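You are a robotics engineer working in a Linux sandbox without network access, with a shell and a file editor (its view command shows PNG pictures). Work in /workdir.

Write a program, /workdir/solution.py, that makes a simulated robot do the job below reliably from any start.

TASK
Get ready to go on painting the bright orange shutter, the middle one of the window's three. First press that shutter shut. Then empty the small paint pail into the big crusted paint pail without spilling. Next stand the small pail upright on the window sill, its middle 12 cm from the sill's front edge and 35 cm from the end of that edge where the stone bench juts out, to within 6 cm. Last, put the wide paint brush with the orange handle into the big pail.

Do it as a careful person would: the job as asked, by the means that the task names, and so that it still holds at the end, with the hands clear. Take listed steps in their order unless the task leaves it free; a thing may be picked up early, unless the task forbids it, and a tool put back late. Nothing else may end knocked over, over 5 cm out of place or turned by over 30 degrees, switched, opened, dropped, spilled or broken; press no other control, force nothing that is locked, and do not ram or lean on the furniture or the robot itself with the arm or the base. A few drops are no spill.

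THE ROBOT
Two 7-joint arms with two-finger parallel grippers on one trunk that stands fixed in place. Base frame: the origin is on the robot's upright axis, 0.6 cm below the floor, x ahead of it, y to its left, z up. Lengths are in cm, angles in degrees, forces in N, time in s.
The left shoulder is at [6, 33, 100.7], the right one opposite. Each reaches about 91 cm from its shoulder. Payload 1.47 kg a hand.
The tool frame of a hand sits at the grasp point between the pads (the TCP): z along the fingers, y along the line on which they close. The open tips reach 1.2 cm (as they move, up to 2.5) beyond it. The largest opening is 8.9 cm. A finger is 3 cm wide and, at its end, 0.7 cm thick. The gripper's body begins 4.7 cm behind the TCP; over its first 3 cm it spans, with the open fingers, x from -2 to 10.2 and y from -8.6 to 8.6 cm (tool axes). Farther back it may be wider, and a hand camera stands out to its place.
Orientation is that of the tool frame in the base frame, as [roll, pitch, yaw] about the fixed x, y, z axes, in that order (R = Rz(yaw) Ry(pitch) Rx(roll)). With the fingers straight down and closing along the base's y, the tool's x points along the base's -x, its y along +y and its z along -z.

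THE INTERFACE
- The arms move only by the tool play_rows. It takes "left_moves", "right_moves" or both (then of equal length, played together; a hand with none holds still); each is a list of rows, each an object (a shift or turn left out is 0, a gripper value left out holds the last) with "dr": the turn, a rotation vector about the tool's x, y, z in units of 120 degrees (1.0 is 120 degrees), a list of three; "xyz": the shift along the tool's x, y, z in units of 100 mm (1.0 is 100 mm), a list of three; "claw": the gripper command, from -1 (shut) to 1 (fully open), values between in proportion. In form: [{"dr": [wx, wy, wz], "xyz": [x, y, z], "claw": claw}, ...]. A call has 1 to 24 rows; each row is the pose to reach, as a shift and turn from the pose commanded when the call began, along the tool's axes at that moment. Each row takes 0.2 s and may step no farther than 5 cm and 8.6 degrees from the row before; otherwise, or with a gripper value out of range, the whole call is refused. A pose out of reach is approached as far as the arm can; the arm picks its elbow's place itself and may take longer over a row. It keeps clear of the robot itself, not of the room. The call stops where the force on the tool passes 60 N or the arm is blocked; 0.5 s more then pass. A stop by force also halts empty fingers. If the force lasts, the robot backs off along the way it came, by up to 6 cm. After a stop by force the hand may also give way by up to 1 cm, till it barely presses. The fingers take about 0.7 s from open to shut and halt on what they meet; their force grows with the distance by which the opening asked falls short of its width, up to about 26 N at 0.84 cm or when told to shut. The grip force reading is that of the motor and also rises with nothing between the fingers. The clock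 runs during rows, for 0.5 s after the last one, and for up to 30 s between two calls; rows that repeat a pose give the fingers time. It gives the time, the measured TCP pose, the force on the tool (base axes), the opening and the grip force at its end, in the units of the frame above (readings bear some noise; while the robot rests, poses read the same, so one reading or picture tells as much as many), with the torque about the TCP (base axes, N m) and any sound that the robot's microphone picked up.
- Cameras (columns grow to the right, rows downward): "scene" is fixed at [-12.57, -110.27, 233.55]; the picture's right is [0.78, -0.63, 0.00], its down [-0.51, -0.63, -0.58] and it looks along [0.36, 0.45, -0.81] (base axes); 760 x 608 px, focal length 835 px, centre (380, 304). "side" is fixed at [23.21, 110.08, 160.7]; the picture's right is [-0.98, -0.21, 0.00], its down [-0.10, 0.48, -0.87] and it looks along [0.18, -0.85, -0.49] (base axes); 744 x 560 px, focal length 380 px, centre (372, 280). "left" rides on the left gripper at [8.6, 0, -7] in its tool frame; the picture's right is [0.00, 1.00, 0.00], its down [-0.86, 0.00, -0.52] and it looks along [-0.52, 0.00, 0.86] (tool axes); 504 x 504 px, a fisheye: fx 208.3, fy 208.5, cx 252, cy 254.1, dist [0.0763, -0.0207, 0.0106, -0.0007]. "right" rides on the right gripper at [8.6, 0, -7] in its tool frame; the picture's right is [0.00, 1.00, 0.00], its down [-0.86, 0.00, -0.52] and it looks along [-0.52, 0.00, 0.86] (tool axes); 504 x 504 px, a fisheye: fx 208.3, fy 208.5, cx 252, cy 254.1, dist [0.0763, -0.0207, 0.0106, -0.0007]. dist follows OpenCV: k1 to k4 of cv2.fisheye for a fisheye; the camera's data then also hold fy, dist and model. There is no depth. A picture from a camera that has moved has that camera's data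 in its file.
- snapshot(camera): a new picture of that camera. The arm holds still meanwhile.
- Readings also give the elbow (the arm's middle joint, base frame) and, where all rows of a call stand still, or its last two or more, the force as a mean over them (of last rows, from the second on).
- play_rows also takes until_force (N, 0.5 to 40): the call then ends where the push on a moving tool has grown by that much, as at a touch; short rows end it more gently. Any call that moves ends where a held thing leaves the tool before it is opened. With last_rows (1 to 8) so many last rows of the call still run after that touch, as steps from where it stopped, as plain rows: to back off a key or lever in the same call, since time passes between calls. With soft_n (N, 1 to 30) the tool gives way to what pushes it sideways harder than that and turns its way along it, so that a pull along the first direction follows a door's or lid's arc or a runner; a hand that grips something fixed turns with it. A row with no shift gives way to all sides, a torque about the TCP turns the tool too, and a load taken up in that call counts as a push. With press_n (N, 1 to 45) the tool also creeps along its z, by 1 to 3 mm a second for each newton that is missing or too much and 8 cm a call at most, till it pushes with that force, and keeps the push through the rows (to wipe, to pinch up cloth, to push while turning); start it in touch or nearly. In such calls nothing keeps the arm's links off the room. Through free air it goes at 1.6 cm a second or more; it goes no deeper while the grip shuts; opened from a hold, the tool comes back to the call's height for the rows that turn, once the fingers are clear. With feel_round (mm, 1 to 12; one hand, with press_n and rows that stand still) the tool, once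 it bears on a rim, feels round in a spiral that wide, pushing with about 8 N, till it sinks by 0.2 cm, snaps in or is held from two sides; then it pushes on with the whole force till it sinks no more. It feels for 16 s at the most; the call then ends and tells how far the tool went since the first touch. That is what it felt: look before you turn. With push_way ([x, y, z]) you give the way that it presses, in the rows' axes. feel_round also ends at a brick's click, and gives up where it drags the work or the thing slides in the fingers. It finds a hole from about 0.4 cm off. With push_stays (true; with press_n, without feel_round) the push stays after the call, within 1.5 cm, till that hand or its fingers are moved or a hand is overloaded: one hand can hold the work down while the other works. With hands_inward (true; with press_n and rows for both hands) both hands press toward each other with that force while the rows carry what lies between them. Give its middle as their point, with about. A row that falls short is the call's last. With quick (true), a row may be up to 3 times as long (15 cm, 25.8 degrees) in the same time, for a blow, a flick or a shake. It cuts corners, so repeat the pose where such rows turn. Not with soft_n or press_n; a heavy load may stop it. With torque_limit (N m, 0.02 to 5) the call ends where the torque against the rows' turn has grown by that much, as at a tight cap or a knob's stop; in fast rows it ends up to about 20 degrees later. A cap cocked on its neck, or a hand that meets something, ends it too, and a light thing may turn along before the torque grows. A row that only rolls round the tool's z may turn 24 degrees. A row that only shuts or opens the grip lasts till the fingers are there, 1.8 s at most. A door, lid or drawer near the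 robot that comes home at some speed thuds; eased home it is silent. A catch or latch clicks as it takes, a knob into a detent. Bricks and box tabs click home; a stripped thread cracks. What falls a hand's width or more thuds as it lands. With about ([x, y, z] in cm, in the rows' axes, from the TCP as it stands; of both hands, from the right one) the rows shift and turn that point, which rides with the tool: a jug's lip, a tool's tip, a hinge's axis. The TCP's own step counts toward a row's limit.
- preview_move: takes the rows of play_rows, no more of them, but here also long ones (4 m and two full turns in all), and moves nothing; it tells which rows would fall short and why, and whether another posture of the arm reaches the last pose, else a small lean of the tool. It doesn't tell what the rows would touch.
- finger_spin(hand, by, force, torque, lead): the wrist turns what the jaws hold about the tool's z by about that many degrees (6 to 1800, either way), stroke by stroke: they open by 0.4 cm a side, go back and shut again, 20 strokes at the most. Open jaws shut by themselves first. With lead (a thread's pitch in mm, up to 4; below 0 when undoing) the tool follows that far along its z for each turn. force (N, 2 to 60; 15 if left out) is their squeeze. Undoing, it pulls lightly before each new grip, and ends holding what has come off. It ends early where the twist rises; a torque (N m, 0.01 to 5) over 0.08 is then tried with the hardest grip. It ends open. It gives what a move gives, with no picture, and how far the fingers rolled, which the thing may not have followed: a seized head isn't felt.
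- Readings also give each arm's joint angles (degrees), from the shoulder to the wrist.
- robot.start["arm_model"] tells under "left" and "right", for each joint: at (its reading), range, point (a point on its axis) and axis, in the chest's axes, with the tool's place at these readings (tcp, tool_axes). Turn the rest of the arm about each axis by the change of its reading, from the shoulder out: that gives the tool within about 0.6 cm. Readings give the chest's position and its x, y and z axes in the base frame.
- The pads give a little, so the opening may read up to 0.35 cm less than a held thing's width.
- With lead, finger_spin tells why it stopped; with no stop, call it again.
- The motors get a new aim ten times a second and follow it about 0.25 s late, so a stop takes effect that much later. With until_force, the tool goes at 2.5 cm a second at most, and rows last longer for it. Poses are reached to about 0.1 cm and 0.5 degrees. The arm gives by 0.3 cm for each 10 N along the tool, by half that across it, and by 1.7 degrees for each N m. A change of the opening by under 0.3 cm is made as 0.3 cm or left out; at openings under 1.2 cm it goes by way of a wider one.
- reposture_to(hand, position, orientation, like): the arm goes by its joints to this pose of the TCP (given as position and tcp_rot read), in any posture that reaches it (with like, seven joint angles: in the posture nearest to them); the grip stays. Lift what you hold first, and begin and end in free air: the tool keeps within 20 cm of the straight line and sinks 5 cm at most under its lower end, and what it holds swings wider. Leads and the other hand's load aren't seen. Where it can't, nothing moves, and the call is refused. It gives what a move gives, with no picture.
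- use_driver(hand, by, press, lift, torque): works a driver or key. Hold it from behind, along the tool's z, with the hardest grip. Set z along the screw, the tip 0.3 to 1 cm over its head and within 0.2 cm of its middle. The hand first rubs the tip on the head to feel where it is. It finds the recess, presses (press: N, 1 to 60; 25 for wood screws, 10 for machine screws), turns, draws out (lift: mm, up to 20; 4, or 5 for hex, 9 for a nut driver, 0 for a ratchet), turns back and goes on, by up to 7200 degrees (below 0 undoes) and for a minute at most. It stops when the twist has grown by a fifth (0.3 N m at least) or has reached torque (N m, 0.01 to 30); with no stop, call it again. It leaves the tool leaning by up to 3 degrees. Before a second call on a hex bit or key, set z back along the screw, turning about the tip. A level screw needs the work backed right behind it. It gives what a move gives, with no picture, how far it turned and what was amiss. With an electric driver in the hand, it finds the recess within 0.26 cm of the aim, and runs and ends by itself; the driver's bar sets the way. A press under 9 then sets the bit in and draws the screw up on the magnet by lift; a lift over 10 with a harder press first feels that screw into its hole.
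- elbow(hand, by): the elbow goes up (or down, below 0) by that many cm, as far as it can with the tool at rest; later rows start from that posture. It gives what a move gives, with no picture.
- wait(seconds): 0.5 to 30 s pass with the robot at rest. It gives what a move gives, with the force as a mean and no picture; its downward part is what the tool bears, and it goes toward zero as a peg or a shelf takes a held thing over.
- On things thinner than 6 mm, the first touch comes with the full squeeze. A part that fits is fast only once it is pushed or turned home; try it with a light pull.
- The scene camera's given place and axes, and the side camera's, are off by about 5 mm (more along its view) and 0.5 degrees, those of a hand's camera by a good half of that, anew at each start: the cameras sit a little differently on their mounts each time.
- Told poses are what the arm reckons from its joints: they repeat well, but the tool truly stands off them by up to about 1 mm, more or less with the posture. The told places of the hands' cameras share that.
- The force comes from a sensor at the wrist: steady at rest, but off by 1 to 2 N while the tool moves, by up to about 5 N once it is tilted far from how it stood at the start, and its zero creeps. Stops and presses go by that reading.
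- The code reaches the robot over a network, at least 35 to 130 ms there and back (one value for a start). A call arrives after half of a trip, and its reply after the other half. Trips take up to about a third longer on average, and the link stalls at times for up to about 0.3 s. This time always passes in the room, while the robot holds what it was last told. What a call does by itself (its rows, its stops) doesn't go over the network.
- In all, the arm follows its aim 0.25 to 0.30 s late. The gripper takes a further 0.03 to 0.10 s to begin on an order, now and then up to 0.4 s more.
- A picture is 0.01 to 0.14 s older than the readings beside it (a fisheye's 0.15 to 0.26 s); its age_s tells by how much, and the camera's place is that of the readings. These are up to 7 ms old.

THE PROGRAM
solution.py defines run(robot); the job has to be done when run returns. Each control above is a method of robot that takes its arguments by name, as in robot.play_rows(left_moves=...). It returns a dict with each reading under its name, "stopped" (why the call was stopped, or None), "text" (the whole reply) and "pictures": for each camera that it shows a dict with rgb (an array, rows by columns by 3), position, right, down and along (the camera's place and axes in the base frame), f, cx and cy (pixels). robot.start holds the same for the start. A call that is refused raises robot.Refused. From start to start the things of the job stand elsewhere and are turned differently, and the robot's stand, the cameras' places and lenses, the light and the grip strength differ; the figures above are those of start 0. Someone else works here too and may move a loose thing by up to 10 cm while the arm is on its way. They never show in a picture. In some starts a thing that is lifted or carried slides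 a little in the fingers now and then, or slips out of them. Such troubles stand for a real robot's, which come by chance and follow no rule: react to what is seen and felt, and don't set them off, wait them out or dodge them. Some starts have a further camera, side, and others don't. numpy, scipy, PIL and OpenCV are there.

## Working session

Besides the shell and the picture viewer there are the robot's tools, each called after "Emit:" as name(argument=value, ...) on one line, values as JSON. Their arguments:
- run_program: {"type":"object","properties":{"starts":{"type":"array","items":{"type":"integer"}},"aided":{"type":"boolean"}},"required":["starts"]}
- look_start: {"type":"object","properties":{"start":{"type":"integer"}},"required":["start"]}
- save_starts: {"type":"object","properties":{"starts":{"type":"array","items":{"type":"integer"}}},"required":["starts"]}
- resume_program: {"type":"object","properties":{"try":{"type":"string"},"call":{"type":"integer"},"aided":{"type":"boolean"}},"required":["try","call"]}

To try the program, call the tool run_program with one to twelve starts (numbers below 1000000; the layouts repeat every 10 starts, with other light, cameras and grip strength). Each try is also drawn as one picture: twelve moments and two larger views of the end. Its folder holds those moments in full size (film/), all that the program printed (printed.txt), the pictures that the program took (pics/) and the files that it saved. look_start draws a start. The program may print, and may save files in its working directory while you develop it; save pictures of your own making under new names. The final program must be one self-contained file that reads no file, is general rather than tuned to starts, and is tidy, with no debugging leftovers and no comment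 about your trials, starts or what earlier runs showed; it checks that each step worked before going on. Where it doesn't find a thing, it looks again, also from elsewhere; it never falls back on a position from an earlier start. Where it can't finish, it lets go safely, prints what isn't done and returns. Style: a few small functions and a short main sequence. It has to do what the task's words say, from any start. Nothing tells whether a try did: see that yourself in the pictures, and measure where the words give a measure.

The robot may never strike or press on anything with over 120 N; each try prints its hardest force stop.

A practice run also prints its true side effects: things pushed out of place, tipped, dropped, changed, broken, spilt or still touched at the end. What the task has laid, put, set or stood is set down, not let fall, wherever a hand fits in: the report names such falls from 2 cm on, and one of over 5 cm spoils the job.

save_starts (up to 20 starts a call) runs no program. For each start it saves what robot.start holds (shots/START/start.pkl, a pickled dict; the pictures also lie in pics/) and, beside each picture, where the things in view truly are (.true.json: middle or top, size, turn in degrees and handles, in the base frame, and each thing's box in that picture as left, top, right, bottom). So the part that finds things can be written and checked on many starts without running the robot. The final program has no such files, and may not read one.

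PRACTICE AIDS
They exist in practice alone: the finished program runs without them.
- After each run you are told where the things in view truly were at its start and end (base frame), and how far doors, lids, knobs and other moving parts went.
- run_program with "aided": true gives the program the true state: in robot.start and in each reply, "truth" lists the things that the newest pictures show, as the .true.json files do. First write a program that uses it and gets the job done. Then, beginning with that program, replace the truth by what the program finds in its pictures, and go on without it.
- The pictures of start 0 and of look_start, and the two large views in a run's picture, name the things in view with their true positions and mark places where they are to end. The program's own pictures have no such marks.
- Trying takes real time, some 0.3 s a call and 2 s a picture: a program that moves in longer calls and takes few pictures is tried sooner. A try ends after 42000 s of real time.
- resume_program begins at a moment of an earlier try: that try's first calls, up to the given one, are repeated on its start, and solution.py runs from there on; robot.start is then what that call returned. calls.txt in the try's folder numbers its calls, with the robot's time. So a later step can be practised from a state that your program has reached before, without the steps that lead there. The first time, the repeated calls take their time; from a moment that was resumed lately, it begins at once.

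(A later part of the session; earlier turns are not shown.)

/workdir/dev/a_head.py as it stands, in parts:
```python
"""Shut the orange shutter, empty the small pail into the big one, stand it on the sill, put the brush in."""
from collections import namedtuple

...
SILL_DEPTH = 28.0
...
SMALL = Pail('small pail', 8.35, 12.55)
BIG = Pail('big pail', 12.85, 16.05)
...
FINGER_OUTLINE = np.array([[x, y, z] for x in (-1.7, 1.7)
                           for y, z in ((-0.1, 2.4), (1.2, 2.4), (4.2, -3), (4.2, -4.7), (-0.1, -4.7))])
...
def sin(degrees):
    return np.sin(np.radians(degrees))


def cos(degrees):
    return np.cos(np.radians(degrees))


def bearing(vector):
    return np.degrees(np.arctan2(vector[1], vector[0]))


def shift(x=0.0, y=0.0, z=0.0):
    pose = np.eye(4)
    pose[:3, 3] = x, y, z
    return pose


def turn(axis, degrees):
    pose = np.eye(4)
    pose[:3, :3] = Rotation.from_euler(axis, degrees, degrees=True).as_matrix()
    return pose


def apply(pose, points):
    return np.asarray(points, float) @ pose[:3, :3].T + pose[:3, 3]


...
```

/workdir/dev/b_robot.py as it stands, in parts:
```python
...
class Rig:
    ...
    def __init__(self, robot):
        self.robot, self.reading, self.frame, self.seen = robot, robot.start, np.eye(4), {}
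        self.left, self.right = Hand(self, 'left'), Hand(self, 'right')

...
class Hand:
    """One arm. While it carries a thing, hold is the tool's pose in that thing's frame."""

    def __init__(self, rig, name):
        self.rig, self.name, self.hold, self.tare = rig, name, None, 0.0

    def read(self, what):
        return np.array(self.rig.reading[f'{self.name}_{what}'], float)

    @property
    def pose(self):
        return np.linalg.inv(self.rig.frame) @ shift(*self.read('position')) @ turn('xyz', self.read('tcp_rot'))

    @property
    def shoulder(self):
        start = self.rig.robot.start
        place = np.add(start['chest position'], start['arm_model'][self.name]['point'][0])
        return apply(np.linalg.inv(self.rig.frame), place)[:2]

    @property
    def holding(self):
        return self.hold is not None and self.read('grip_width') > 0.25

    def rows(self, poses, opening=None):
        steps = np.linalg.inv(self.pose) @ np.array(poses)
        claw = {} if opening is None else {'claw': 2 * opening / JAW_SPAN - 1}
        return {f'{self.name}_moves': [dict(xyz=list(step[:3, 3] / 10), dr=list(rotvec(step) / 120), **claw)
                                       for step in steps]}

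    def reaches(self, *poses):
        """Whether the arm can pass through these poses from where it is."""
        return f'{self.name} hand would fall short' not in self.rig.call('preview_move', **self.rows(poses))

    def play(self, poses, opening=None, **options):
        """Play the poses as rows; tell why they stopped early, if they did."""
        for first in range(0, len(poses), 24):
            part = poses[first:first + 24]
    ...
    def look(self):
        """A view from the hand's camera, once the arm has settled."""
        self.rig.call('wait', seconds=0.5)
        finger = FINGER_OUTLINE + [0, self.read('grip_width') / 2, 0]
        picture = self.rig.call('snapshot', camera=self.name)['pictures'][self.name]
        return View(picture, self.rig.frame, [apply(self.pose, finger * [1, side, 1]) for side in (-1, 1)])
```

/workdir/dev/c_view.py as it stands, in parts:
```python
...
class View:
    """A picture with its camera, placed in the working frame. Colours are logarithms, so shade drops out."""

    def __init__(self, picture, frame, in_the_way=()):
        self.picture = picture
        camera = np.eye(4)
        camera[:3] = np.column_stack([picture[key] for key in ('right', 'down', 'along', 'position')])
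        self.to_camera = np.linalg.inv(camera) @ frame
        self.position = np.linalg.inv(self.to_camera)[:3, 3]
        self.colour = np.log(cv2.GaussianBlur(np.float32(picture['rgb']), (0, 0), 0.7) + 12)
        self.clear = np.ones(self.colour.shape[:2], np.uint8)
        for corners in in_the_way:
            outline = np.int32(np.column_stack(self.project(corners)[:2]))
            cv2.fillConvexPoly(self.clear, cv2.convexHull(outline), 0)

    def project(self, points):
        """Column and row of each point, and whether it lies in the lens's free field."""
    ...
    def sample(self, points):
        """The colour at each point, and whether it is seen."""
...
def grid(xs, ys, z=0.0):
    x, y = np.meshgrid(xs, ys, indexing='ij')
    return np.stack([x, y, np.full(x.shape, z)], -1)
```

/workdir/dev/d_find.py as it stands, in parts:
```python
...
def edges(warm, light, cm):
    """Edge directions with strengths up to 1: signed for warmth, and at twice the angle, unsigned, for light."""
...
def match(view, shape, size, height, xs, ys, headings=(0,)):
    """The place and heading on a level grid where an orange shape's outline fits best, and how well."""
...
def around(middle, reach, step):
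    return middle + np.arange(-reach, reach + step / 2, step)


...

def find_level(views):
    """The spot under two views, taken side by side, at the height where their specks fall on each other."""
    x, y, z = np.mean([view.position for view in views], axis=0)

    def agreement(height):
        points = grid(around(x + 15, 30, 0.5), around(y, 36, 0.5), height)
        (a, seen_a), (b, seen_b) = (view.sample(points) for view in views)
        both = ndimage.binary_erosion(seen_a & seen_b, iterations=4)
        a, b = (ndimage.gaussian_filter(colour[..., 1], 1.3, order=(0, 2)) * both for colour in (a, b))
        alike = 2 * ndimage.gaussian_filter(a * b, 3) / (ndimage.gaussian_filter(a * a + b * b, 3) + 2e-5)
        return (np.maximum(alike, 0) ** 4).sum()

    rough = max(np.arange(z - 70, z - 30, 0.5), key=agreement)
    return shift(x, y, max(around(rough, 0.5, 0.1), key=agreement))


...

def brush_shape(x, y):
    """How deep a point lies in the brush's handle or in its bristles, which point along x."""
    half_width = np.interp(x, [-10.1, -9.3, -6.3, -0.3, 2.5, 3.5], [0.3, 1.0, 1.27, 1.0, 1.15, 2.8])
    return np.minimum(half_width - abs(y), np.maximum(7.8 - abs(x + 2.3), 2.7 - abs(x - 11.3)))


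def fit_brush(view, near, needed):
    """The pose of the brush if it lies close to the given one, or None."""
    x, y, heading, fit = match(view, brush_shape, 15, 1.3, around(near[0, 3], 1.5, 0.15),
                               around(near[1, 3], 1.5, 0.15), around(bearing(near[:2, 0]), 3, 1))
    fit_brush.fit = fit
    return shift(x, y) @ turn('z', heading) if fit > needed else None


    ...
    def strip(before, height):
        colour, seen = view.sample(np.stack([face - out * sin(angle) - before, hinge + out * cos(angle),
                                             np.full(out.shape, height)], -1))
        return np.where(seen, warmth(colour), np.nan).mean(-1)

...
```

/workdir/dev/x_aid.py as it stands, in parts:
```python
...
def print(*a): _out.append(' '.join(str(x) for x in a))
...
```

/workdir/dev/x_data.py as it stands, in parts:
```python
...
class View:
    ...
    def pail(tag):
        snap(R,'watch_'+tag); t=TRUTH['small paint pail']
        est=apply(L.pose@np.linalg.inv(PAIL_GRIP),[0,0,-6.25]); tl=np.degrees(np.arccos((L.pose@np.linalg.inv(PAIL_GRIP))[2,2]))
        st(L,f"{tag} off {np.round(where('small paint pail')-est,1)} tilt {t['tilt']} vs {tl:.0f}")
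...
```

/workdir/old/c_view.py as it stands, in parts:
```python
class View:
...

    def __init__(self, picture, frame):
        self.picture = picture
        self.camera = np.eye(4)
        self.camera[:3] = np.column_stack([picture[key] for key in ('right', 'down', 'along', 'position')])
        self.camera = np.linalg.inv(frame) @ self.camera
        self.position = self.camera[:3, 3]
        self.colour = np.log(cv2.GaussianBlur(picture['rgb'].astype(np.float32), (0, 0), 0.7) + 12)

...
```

```bash
cd /workdir && cat dev/x_aid.py dev/x_survey.py dv.py showlog.py; ls; ls runs | tail -40
```

```text
import pickle, inspect
class View:
    def __init__(s,pic,frame): s.frame=frame
TRUTH={}; LOG=[]
def caller():
    return '/'.join(f.function for f in inspect.stack()[2:9][::-1] if f.function not in ('call','look','seek','<lambda>','run','main','play','go','_run','<module>') and 'solution' in f.filename)
_call=Rig.call
def call(self,control,**a):
    r=_call(self,control,**a)
    for t in r.get('truth') or []:
        o=TRUTH.get(t['name'])
        if o and 'centre' in t and ('pail' in t['name'] or 'brush' in t['name']) and np.linalg.norm(np.subtract(o['centre'],t['centre']))>0.7: print('   moved',t['name'],loc(self.frame,o['centre']).round(1),'->',loc(self.frame,t['centre']).round(1),t.get('tilt'),t.get('yaw'))
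        TRUTH[t['name']]=t
    if control=='snapshot': LOG.append((caller(),{c:dict(p) for c,p in r['pictures'].items()},dict(TRUTH),{k:v for k,v in self.reading.items() if k not in('pictures','text','truth','arm_model')}))
    if control=='preview_move' and 'short' in r['text']: print('   preview',caller(),r['text'][:200])
    if control in('play_rows','reposture_to','wait'):
        h=a.get('hand') or ('left' if 'left_moves' in a else 'right' if 'right_moves' in a else LAST[0]); LAST[0]=h; H=getattr(self,h)
        print(f"{r['time']:6.1f} {caller()} {h[0]}",np.round(H.pose[:3,3],1).tolist(),'F',r.get(h+'_mean force',r[h+'_ft_force']),'w',r[h+'_grip_width'],'q',np.round(r[h+'_joint angles']).astype(int).tolist(),(r['stopped'] or '')[:90],[l for l in r['text'].split('\n') if 'short' in l or 'sound' in l] or '')
    return r
LAST=['left']
Rig.call=call
def loc(F,p): return apply(np.linalg.inv(F),p)
def find_pail(views,pail): return loc(views[0].frame,TRUTH['small paint pail' if pail is SMALL else 'crusted paint pail']['centre'])[:2]
def find_shutter(view): return loc(view.frame,TRUTH['orange shutter']['pivot'])[1],abs(TRUTH['orange shutter']['now'])
def find_brush(view):
    t=TRUTH['wide paint brush']; return shift(*loc(view.frame,t['centre'])[:2])@turn('z',t['yaw']-bearing(view.frame[:2,0]))
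def run(robot):
    try: main(robot)
    finally: pickle.dump((LOG,{k:v for k,v in robot.start.items()}),open('log.pkl','wb'))
def main(robot):
    rig=Rig(robot); L=rig.left; home=L.pose
    for t in robot.start['truth']: TRUTH[t['name']]=t
    for aside in (15,-15):
        L.go(shift(-2,aside,-3)@home@turn('y',-15)); L.look()
    top=np.array(TRUTH['wide window sill']['top']); piv=np.array(TRUTH['orange shutter']['pivot'])
    rig.frame=shift(*top)@turn('z',bearing(top-piv)-96.1)@shift(-13.5,32)
    for p in (SMALL,BIG): rig.seen[p.name]=find_pail([View(0,rig.frame)],p)
    unfold_arms(rig)
    for step in (shut_shutter,empty_pail,stand_pail,put_brush): step(rig)
import builtins
_out=[]
def print(*a): _out.append(' '.join(str(x) for x in a))
_run=run
def run(robot):
    try: _run(robot)
    except Trouble as t: builtins.print('TROUBLE',t); builtins.print('\n'.join(_out[-4:]))
    finally: open('trace.txt','w').write('\n'.join(_out))

import pickle
LOG=[]; TRUTH={}
_call=Rig.call
def call(self,control,**a):
    r=_call(self,control,**a)
    for t in r.get('truth') or []: TRUTH[t['name']]=t
    if control=='snapshot': LOG.append(('survey',{c:dict(p) for c,p in r['pictures'].items()},dict(TRUTH),{k:v for k,v in self.reading.items() if k not in('pictures','text','truth','arm_model')}))
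    return r
Rig.call=call
def run(robot):
    rig=Rig(robot); hand=rig.left; views=[]
    for t in robot.start['truth']: TRUTH[t['name']]=t
    try:
        unfold_arms(rig)
        for y in (45,21):
            hand.go(facing(33,y,116,30)); views.append(hand.look())
        rig.frame=shift(z=find_level(views)[2,3])
        x,y=find_pail(hand.look(),SMALL)
        for aside in (24,-4):
            hand.go(facing(max(31,x-14),y+aside,34,20)); hand.look(); q=hand.read('joint angles')
        print(q.round())
    finally: pickle.dump((LOG,{}),open('log.pkl','wb'))
import pickle, json, glob, numpy as np, cv2
from PIL import Image
from room import truth
for f in ('a_head','c_view','d_find'): exec(open(f'/workdir/dev/{f}.py').read())
def trueframe(s):
    T=truth(s%10); top=np.array(T['wide window sill']['top']); piv=np.array(T['orange shutter']['pivot'])
    d=top-piv; yaw=np.degrees(np.arctan2(d[1],d[0]))-96.1
    return shift(*top)@turn('z',yaw)@shift(-13.5,32),yaw
def log(run):
    return pickle.load(open(f'/workdir/runs/{run}/log.pkl','rb'))
def rgb(c,seen=None,gain=1):
    im=np.clip((np.exp(c)-12)*gain,0,255).astype(np.uint8)
    return im if seen is None else im*seen[...,None]
def pointing(x, y, z, pitch=0.0, yaw=0.0): return shift(x, y, z) @ turn('z', yaw) @ turn('y', 180 - pitch)
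def tool(r,h,F): return np.linalg.inv(F)@shift(*r[h+'_position'])@turn('xyz',r[h+'_tcp_rot'])
FINGER=np.array([[x,y,z] for x in (-1.8,1.8) for y,z in ((-0.2,2.5),(1.3,2.5),(1.6,-0.5),(5,-3),(5,-5),(-0.2,-5))])
def mkview(e,F):
    (h,p),=e[1].items(); r=e[3]
    if h not in('left','right'): return View(p,F)
    T=tool(r,h,F); w=r[h+'_grip_width']/2
    return View(p,F,[apply(T,(FINGER+[0,w,0])*[1,s,1]) for s in(-1,1)])
def runs(pat='0*'):
    import os
    for f in sorted(glob.glob(f'/workdir/runs/{pat}/log.pkl')):
        n=f.split('/')[-2]
        if int(n[:3])<7: continue
        L,s=log(n); T=L[-1][2]
        if T:
            top=np.array(T['wide window sill']['top']); piv=np.array(T['orange shutter']['pivot'])
            F=shift(*top)@turn('z',trueframe(int(n.split('start')[1]))[1])@shift(-13.5,32)
        else: F=None
        yield n,L,s,F
def tile(ims,cols,out='v/m.png'):
    h=max(i.shape[0] for i in ims)+2; w=max(i.shape[1] for i in ims)+2
    W=np.zeros((-(-len(ims)//cols)*h,cols*w,3),np.uint8)
    for k,i in enumerate(ims): W[k//cols*h:k//cols*h+i.shape[0],k%cols*w:k%cols*w+i.shape[1]]=i if i.ndim==3 else i[...,None]
    Image.fromarray(W).save(out)
def grey(a,lo,hi): return np.uint8(np.clip((a-lo)/(hi-lo),0,1)*255)
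import sys,pickle,numpy as np
from PIL import Image, ImageDraw
run,cols,size=sys.argv[1],int(sys.argv[2]),int(sys.argv[3]); tags=sys.argv[4:]
L,s=pickle.load(open(f'runs/{run}/log.pkl','rb'))
ims=[]
for t in tags:
    for tag,p,T,r in L:
        if tag.startswith(t):
            im=Image.fromarray(list(p.values())[0]['rgb']); im=im.resize((size,int(size*im.height/im.width)),Image.LANCZOS); ImageDraw.Draw(im).text((3,3),tag,fill=(255,255,0)); ims.append(im)
W=Image.new('RGB',(cols*size,((len(ims)+cols-1)//cols)*size))
for k,im in enumerate(ims): W.paste(im,((k%cols)*size,(k//cols)*size))
W.save('v/m.png')
dev
dv.py
kin.py
mont.py
old
pics
room.py
runs
shots
showlog.py
simarm.py
solution.py
start0
t1.py
t2.py
t3.py
t4.py
t5.py
t6.py
tab.py
v
v1.py
v2.py
v3.py
v4.py
v5.py
v6.py
v7.py
v8.py
vt.py
002_start0
003_start0
004_start1
005_start1
006_start1
006_start3
006_start4
007_start1
007_start4
008_start0
008_start2
008_start3
008_start5
008_start6
008_start7
008_start8
008_start9
009_start20
009_start21
009_start22
009_start24
009_start26
009_start28
009_start29
009_start34
```

```bash
cd /workdir && cat v7.py v8.py; cat room.py; ls runs/009_start28; cat runs/009_start28/printed.txt | head -30; python showlog.py 009_start28 3 420 survey
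```

```text
from dv import *
ims=[]
for n,L,s,F in runs('009*'):
    V=[mkview(e,np.eye(4)) for e in L]
    print(n,[round(find_level([V[a],V[b]])[2,3]-F[2,3],2) for a,b in((0,1),(3,4))])
    if n[-2:] in('21','24','26','29'):
        P=grid(np.arange(35,-25,-.4),np.arange(25,-125,-.4))
        ims+=[rgb(*mkview(L[k],F).sample(P),1.2) for k in (0,1,3,4)]
tile(ims,4)
from dv import *
ims=[]
for n,L,s,F in runs('009*'):
    out=[]
    for k,e in enumerate(L[:2]):
        v=mkview(e,F); where=lambda nm: apply(np.linalg.inv(F),e[2][nm]['centre'])[:2]
        for p,nm in((SMALL,'small paint pail'),(BIG,'crusted paint pail')):
            c=find_pail(v,p); out.append('%s%d %s/%.2f'%(nm[0],k,None if c is None else np.linalg.norm(c-where(nm)).round(1),find_pail.fit))
            if n[-2:]=='28' and p is SMALL:
                C,seen=v.sample(grid(np.arange(35,-10,-.2),np.arange(-20,-100,-.2),12.15)); im=rgb(C,seen)
                cv2.circle(im,(int((-20-c[1])*5),int((35-c[0])*5)),42,(0,255,255)); ims+=[im,grey(warmth(C)*seen,0,1.4)]
    print(n,out)
tile(ims,4)
import pickle, json, sys, glob, numpy as np
def truth(s):
    T={}
    for f in glob.glob(f'shots/{s}/pics/*.true.json'):
        for t in json.load(open(f))['things']: T[t['name']]=t
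    return T
if __name__=='__main__':
  for s in range(20):
    T=truth(s)
    top=np.array(T['wide window sill']['top']); piv=np.array(T['orange shutter']['pivot'])
    d=top[:2]-piv[:2]; 
    ang=np.degrees(np.arctan2(d[1],d[0]))
    yaw=ang-95.7+0  # start 0: yaw -4 -> 
    yaw=ang-95.9
    a=np.radians(yaw); R=np.array([[np.cos(a),-np.sin(a)],[np.sin(a),np.cos(a)]])
    f=lambda p: np.round(R.T@(np.array(p[:2])-top[:2]),1)
    print(s,'yaw %.2f'%yaw,T['wide window sill']['yaw'],'robot',f([0,0]),'small',f(T['small paint pail']['centre']),'big',f(T['crusted paint pail']['centre']),'brush',f(T['wide paint brush']['centre']),round(T['wide paint brush']['yaw']-yaw,1),'piv',f(piv),'c',f(T['orange shutter']['centre']),'h',f(T['orange shutter']['handles'][0]),T['orange shutter']['now'], top[2], list(set(T)-{'wide window sill','small paint pail','crusted paint pail','wide paint brush','orange shutter'}))
calls.txt
film
film.png
log.pkl
pics
printed.txt
solution.py
[ -1. -42.  27. 111.  10.  89.  25.]
```

View /workdir/v/m.png

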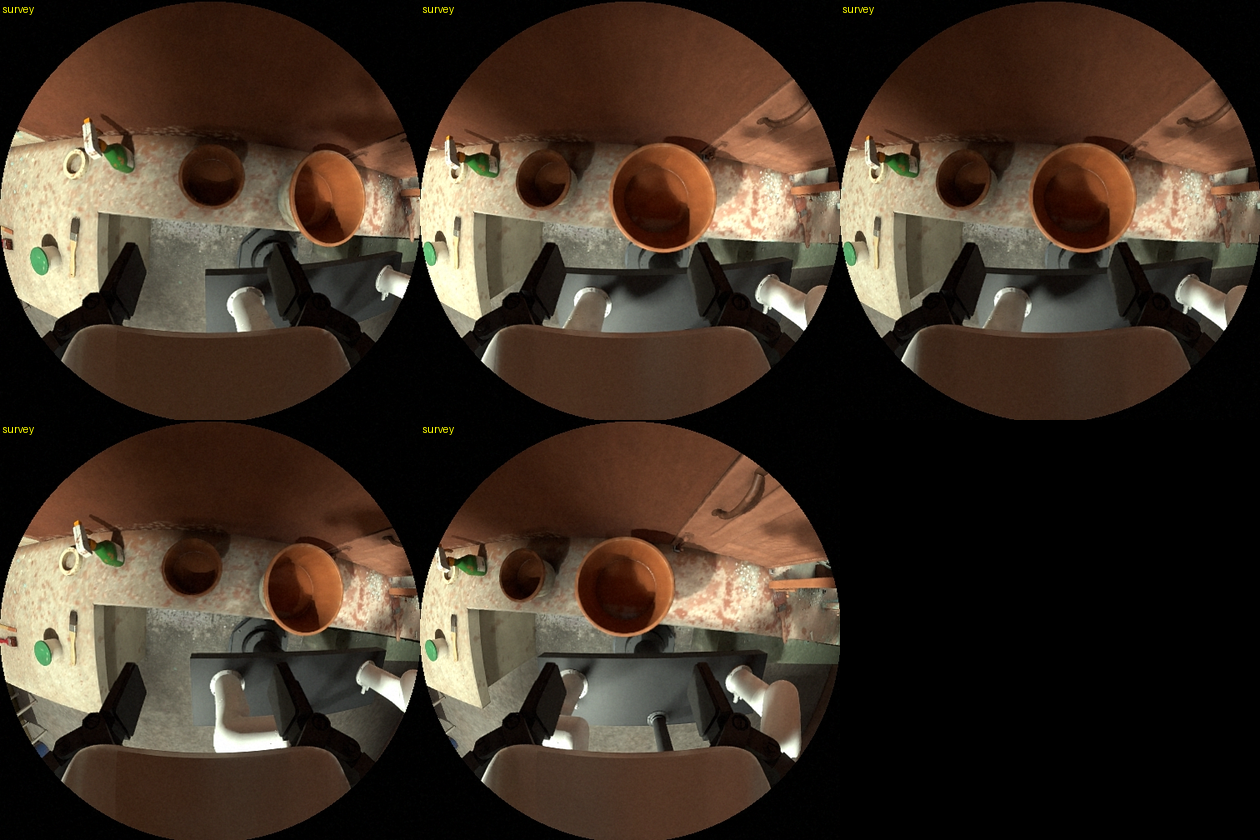

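View /workdir/start0/pics/000_scene.png

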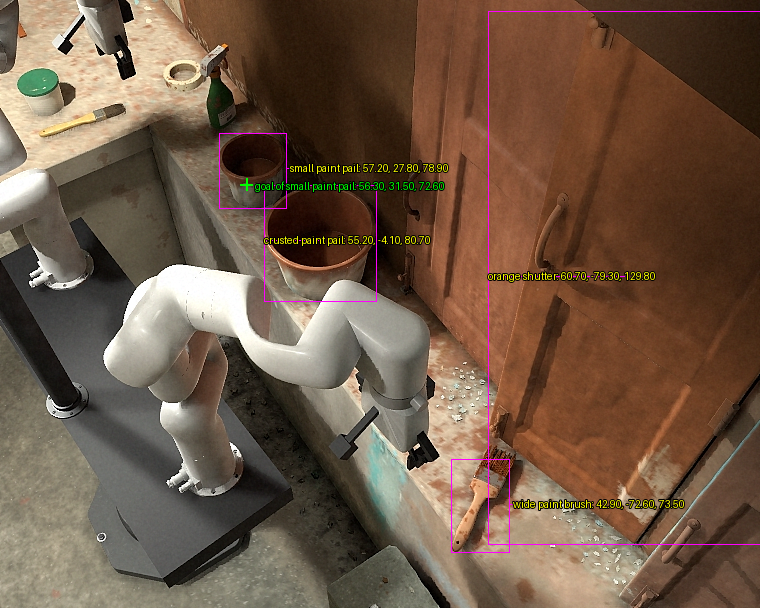

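```bash
cd /workdir && cat > v9.py <<'E'
from dv import *
ims=[]
for n,L,s,F in runs('008*'):
    if len(L)>16 and n[-1] in '0259':
        ims+=[cv2.resize(list(L[k][1].values())[0]['rgb'],(380,380)) for k in (14,15,16)]
tile(ims,3)
E
python v9.py
```

```text
(no output)
```

View /workdir/v/m.png

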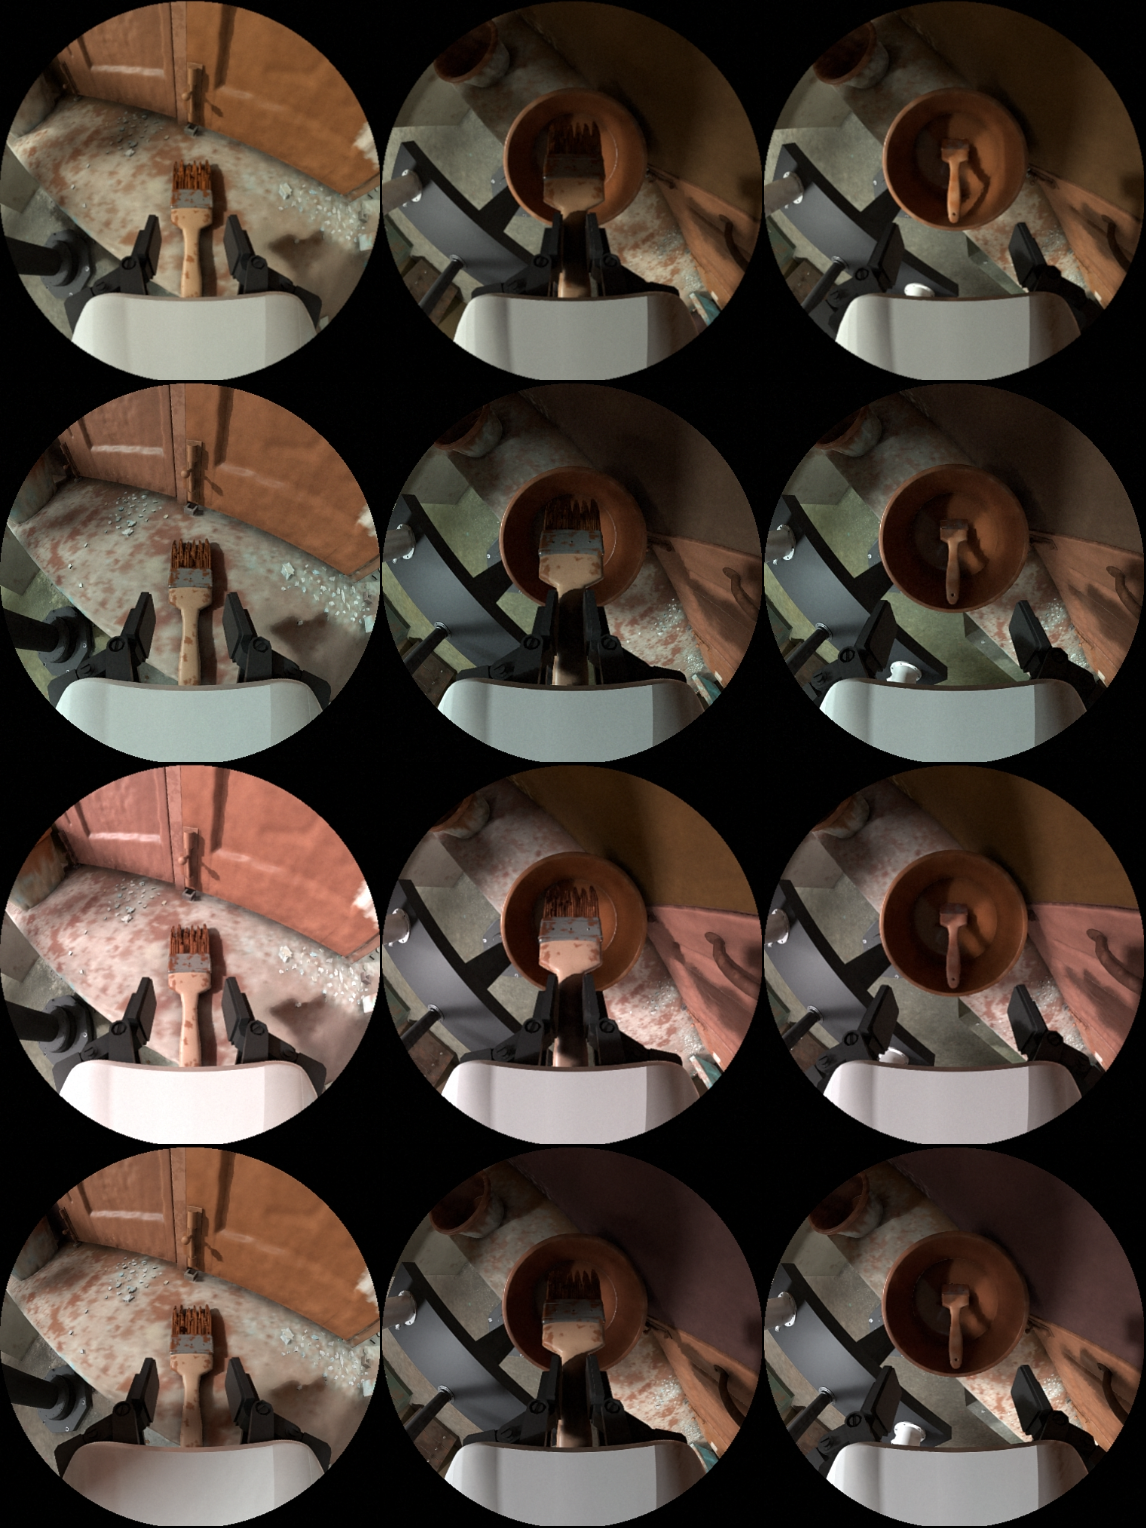

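```bash
cd /workdir && cp -r dev old/dev_ctx3 && python - <<'E'
import re
p='dev/c_view.py'; s=open(p).read()
s=s.replace('''        self.to_camera = np.linalg.inv(camera) @ frame
        self.position = np.linalg.inv(self.to_camera)[:3, 3]
        self.colour''','''        self.to_camera = np.linalg.inv(camera) @ frame
        self.colour''')
s=s.replace("def __init__(self, picture, frame, in_the_way=()):","def __init__(self, picture, frame):")
s=s.replace('''        for corners in in_the_way:
            outline = np.int32(np.column_stack(self.project(corners)[:2]))
            cv2.fillConvexPoly(self.clear, cv2.convexHull(outline), 0)
''','''
    @property
    def position(self):
        return np.linalg.inv(self.to_camera)[:3, 3]

    def within(self, pose):
        """The same view, with places given in the frame of a pose."""
        view = copy.copy(self)
        view.to_camera = self.to_camera @ pose
        return view

    def without(self, *bodies):
        """The same view, blind where these bodies are. Each is given by its corners."""
        view = copy.copy(self)
        view.clear = self.clear.copy()
        for corners in bodies:
            outline = np.int32(np.column_stack(self.project(corners)[:2]))
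            cv2.fillConvexPoly(view.clear, cv2.convexHull(outline), 0)
        return view
''')
open(p,'w').write(s)
p='dev/a_head.py'; s=open(p).read()
s=s.replace('from collections import namedtuple','import copy\nfrom collections import namedtuple')
open(p,'w').write(s)
p='dev/b_robot.py'; s=open(p).read()
s=s.replace("return View(picture, self.rig.frame, [apply(self.pose, finger * [1, side, 1]) for side in (-1, 1)])","return View(picture, self.rig.frame).without(apply(self.pose, finger), apply(self.pose, finger * [1, -1, 1]))")
open(p,'w').write(s)
p='dv.py'; s=open(p).read()
s=s.replace("return View(p,F,[apply(T,(FINGER+[0,w,0])*[1,s,1]) for s in(-1,1)])","return View(p,F).without(*[apply(T,(FINGER_OUTLINE+[0,w,0])*[1,s,1]) for s in(-1,1)])")
open(p,'w').write(s)

p='dev/d_find.py'; s=open(p).read()
a=s.index('def find_level'); b=s.index('def brush_shape')
s=s[:a]+'''def agreement(views, points):
    """How well the specks of two views fall on each other at a grid of points."""
    (a, seen_a), (b, seen_b) = (view.sample(points) for view in views)
    both = ndimage.binary_erosion(seen_a & seen_b, iterations=4)
    a, b = (ndimage.gaussian_filter(colour[..., 1], 1.3, order=(0, 2)) * both for colour in (a, b))
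    alike = 2 * ndimage.gaussian_filter(a * b, 3) / (ndimage.gaussian_filter(a * a + b * b, 3) + 2e-5)
    return (np.maximum(alike, 0) ** 4).sum()


def find_level(views):
    """The height of the top that lies under views taken side by side."""
    x, y, z = np.mean([view.position for view in views], axis=0)

    def fit(height):
        points = grid(around(x + 10, 32, 0.5), around(y, 45, 0.5), height)
        return sum(agreement(pair, points) for pair in zip(views, views[1:]))

    rough = max(np.arange(z - 70, z - 30, 0.5), key=fit)
    return max(around(rough, 0.5, 0.1), key=fit)


def rise(view, points, tint):
    """For each row of points, how much of it steps up in a tint from the rows before to the rows after."""
    colour, seen = view.sample(points)
    step = 5 * ndimage.gaussian_filter(colour @ tint, (2, 1), order=(1, 0), mode='nearest')
    return (np.tanh(step) * ndimage.minimum_filter1d(seen, 5, axis=0)).mean(axis=1)


def best_edge(views, points, tint):
    """How clearly all the views show an edge along the best row of points, and that row's first point."""
    fits = np.mean([np.sqrt(np.maximum(rise(view, points, tint), 0)) for view in views], axis=0) ** 2
    return fits.max(), *points[fits.argmax(), 0]


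def find_sill(views):
    """The sill's frame, or None. The big pail stands on it, and it is redder than what lies below its edges."""
    level = shift(z=find_level(views))
    big = find_pail([view.within(level) for view in views], BIG)
    if big is None:
        return None
    before_pail = grid(np.arange(BIG.radius - SILL_DEPTH - 3, -1, 0.25), np.arange(-30, 70))
    front, *start, yaw = max((*best_edge(views, apply(level @ shift(*big) @ turn('z', yaw), before_pail), [12, -10, 0]), yaw)
                             for yaw in around(0, 14, 0.25))
    beside_bench = grid(np.arange(0, -22, -0.5), np.arange(60, 150, 0.25)).swapaxes(0, 1)
    bench, *corner = best_edge(views, apply(shift(*start) @ turn('z', yaw), beside_bench), [8, -5, 0])
    note('sill', front, bench)
    return shift(*corner) @ turn('z', yaw) if min(front, bench) > 0.2 else None


def find_pail(views, pail):
    """The middle of the pail's rim in the view that shows it best, or None."""
    def rim(view, xs, ys):
        return match(view, lambda x, y: pail.radius - np.hypot(x, y), pail.radius, pail.height - 0.4, xs, ys)

    rough = [(*rim(view, around(view.position[0] + 15, 40, 0.4), around(view.position[1], 70, 0.4)), view)
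             for view in views]
    x, y, _, fit, view = max(rough, key=lambda found: found[3])
    note(pail.name, fit)
    return np.array(rim(view, around(x, 0.6, 0.15), around(y, 0.6, 0.15))[:2]) if fit > 0.58 else None


def find_small_pail(views):
    """The big pail's bottom is as wide as the small one's rim, so it is left out."""
    big = find_pail(views, BIG)
    if big is not None:
        mouth = [[big[0] + BIG.radius * cos(a), big[1] + BIG.radius * sin(a), BIG.height] for a in range(0, 360, 20)]
        views = [view.without(mouth) for view in views]
    return find_pail(views, SMALL)


'''+s[b:]
s=s.replace("    fit_brush.fit = fit\n","    note('brush', fit)\n")
s=re.sub(r"    fit = np.nan_to_num\(foot \+ strip.*\n","    note('shutter', foot[best], hinges[best[0]], angles[best[1]], face[best][0])\n",s)
open(p,'w').write(s)
E
cat >> dv.py <<'E'
NOTES=[]
def note(*a): NOTES.append(tuple(round(float(x),2) if not isinstance(x,str) else x for x in a))
def notes():
    n=NOTES[:]; NOTES.clear(); return n
E
cat > v10.py <<'E'
from dv import *
import time,sys
for n,L,s,F in runs(sys.argv[1]):
    V=[mkview(e,np.eye(4)) for e in L[:int(sys.argv[2])]]
    t=time.time(); G=find_sill(V); t=time.time()-t
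    D=np.linalg.inv(F)@G
    sp=find_small_pail([v.within(G) for v in V])
    print(n,D[:3,3].round(1),round(bearing(D[:2,0]),1),'goal err',(apply(D,[12,-35,0])-[12,-35,0]).round(1),(sp-apply(np.linalg.inv(G),L[1][2]['small paint pail']['centre'])[:2]).round(1),round(t,1),notes())
E
python v10.py '009*' 2; python v10.py '008*' 2
```

```text
009_start20 [-5.2 -0.1  0. ] 2.4 goal err [-3.8  0.5  0. ] [ 0.2 -0.2] 0.5 [('big pail', 0.98), ('sill', 0.56, 0.62), ('big pail', 0.98), ('small pail', 1.12)]
009_start21 [ 0.2 -0.6  0.1] -0.0 goal err [ 0.2 -0.6  0.1] [ 0.1 -0.2] 0.6 [('big pail', 1.06), ('sill', 0.47, 0.8), ('big pail', 1.06), ('small pail', 1.12)]
009_start22 [ 0.4 -0.3  0.4] -0.4 goal err [ 0.2 -0.4  0.4] [-0.2  0.7] 0.6 [('big pail', 0.99), ('sill', 0.89, 0.42), ('big pail', 1.0), ('small pail', 0.99)]
009_start24 [ 0.7 -0.   0.3] -0.6 goal err [ 0.4 -0.1  0.3] [ 0.1 -0.2] 0.6 [('big pail', 0.97), ('sill', 0.54, 0.74), ('big pail', 0.99), ('small pail', 1.16)]
009_start26 [ 0.7 -0.6 -0.2] -0.0 goal err [ 0.6 -0.6 -0.2] [0.3 0. ] 0.6 [('big pail', 0.97), ('sill', 0.64, 0.32), ('big pail', 0.98), ('small pail', 1.15)]
009_start28 [ 0.1 -0.2  0.2] -0.6 goal err [-0.3 -0.4  0.2] [-0.2  0.4] 0.6 [('big pail', 0.95), ('sill', 0.47, 0.64), ('big pail', 0.95), ('small pail', 1.14)]
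009_start29 [ 0.1 -0.5  0.4] 0.1 goal err [ 0.1 -0.5  0.4] [-0.2  0.8] 0.6 [('big pail', 1.16), ('sill', 0.88, 0.44), ('big pail', 1.16), ('small pail', 1.18)]
009_start34 [ 0.9 -0.5 -0.3] -0.3 goal err [ 0.7 -0.5 -0.3] [0.5 0.2] 0.6 [('big pail', 1.0), ('sill', 0.59, 0.74), ('big pail', 1.0), ('small pail', 1.22)]
008_start0 [ 0.6  0.2 -0.4] -0.9 goal err [ 0.   0.  -0.4] [-0.8  0.6] 0.6 [('big pail', 0.83), ('sill', 0.42, 0.58), ('big pail', 0.83), ('small pail', 0.87)]
008_start2 [ 0.2 -0.3 -0.6] 0.1 goal err [ 0.3 -0.3 -0.6] [0.1 0.2] 0.6 [('big pail', 1.04), ('sill', 0.51, 0.51), ('big pail', 1.03), ('small pail', 1.02)]
008_start3 [ 0.4 -0.7 -0.4] -0.1 goal err [ 0.4 -0.7 -0.4] [-0.2  0. ] 0.6 [('big pail', 0.9), ('sill', 0.41, 0.8), ('big pail', 0.91), ('small pail', 0.91)]
008_start5 [ 0.7  0.8 -0.8] -0.2 goal err [ 0.6  0.8 -0.8] [0.3 0.3] 0.6 [('big pail', 0.93), ('sill', 0.51, 0.47), ('big pail', 0.93), ('small pail', 0.96)]
008_start6 [ 0.3 -0.2 -0.3] 0.2 goal err [ 0.4 -0.2 -0.3] [ 0.2 -0.1] 0.6 [('big pail', 1.06), ('sill', 0.51, 0.3), ('big pail', 1.06), ('small pail', 1.11)]
008_start7 [ 0.5 -0.1 -0.6] -0.3 goal err [ 0.3 -0.2 -0.6] [0.3 0.1] 0.6 [('big pail', 0.9), ('sill', 0.39, 0.57), ('big pail', 0.9), ('small pail', 1.07)]
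008_start8 [ 0.4 -1.2 -1.1] -0.1 goal err [ 0.3 -1.2 -1.1] [ 0.3 -1.1] 0.6 [('big pail', 1.25), ('sill', 0.47, 0.58), ('big pail', 1.25), ('small pail', 1.23)]
008_start9 [-0.5 -0.3 -0.1] 0.6 goal err [-0.1 -0.1 -0.1] [-0.4  0.4] 0.6 [('big pail', 1.05), ('sill', 0.52, 0.79), ('big pail', 1.04), ('small pail', 1.09)]
```

```bash
cd /workdir && cat > v11.py <<'E'
from dv import *
import sys
ims=[]
for n,L,s,F in runs(sys.argv[1]):
    P=grid(np.arange(30,-25,-.3),np.arange(20,-120,-.3))
    for k in range(int(sys.argv[2])):
        v=mkview(L[k],F); C,seen=v.sample(P); t=C@[12,-10,0]; m=np.median(t[seen])
        ims+=[rgb(C,seen,1.2),grey(t,m-4,m+4)*seen]
        print(v.position.round())
tile(ims,2)
E
python v11.py '009_start20' 2
```

```text
[ -8. -23.  54.]
[ -6. -47.  54.]
```

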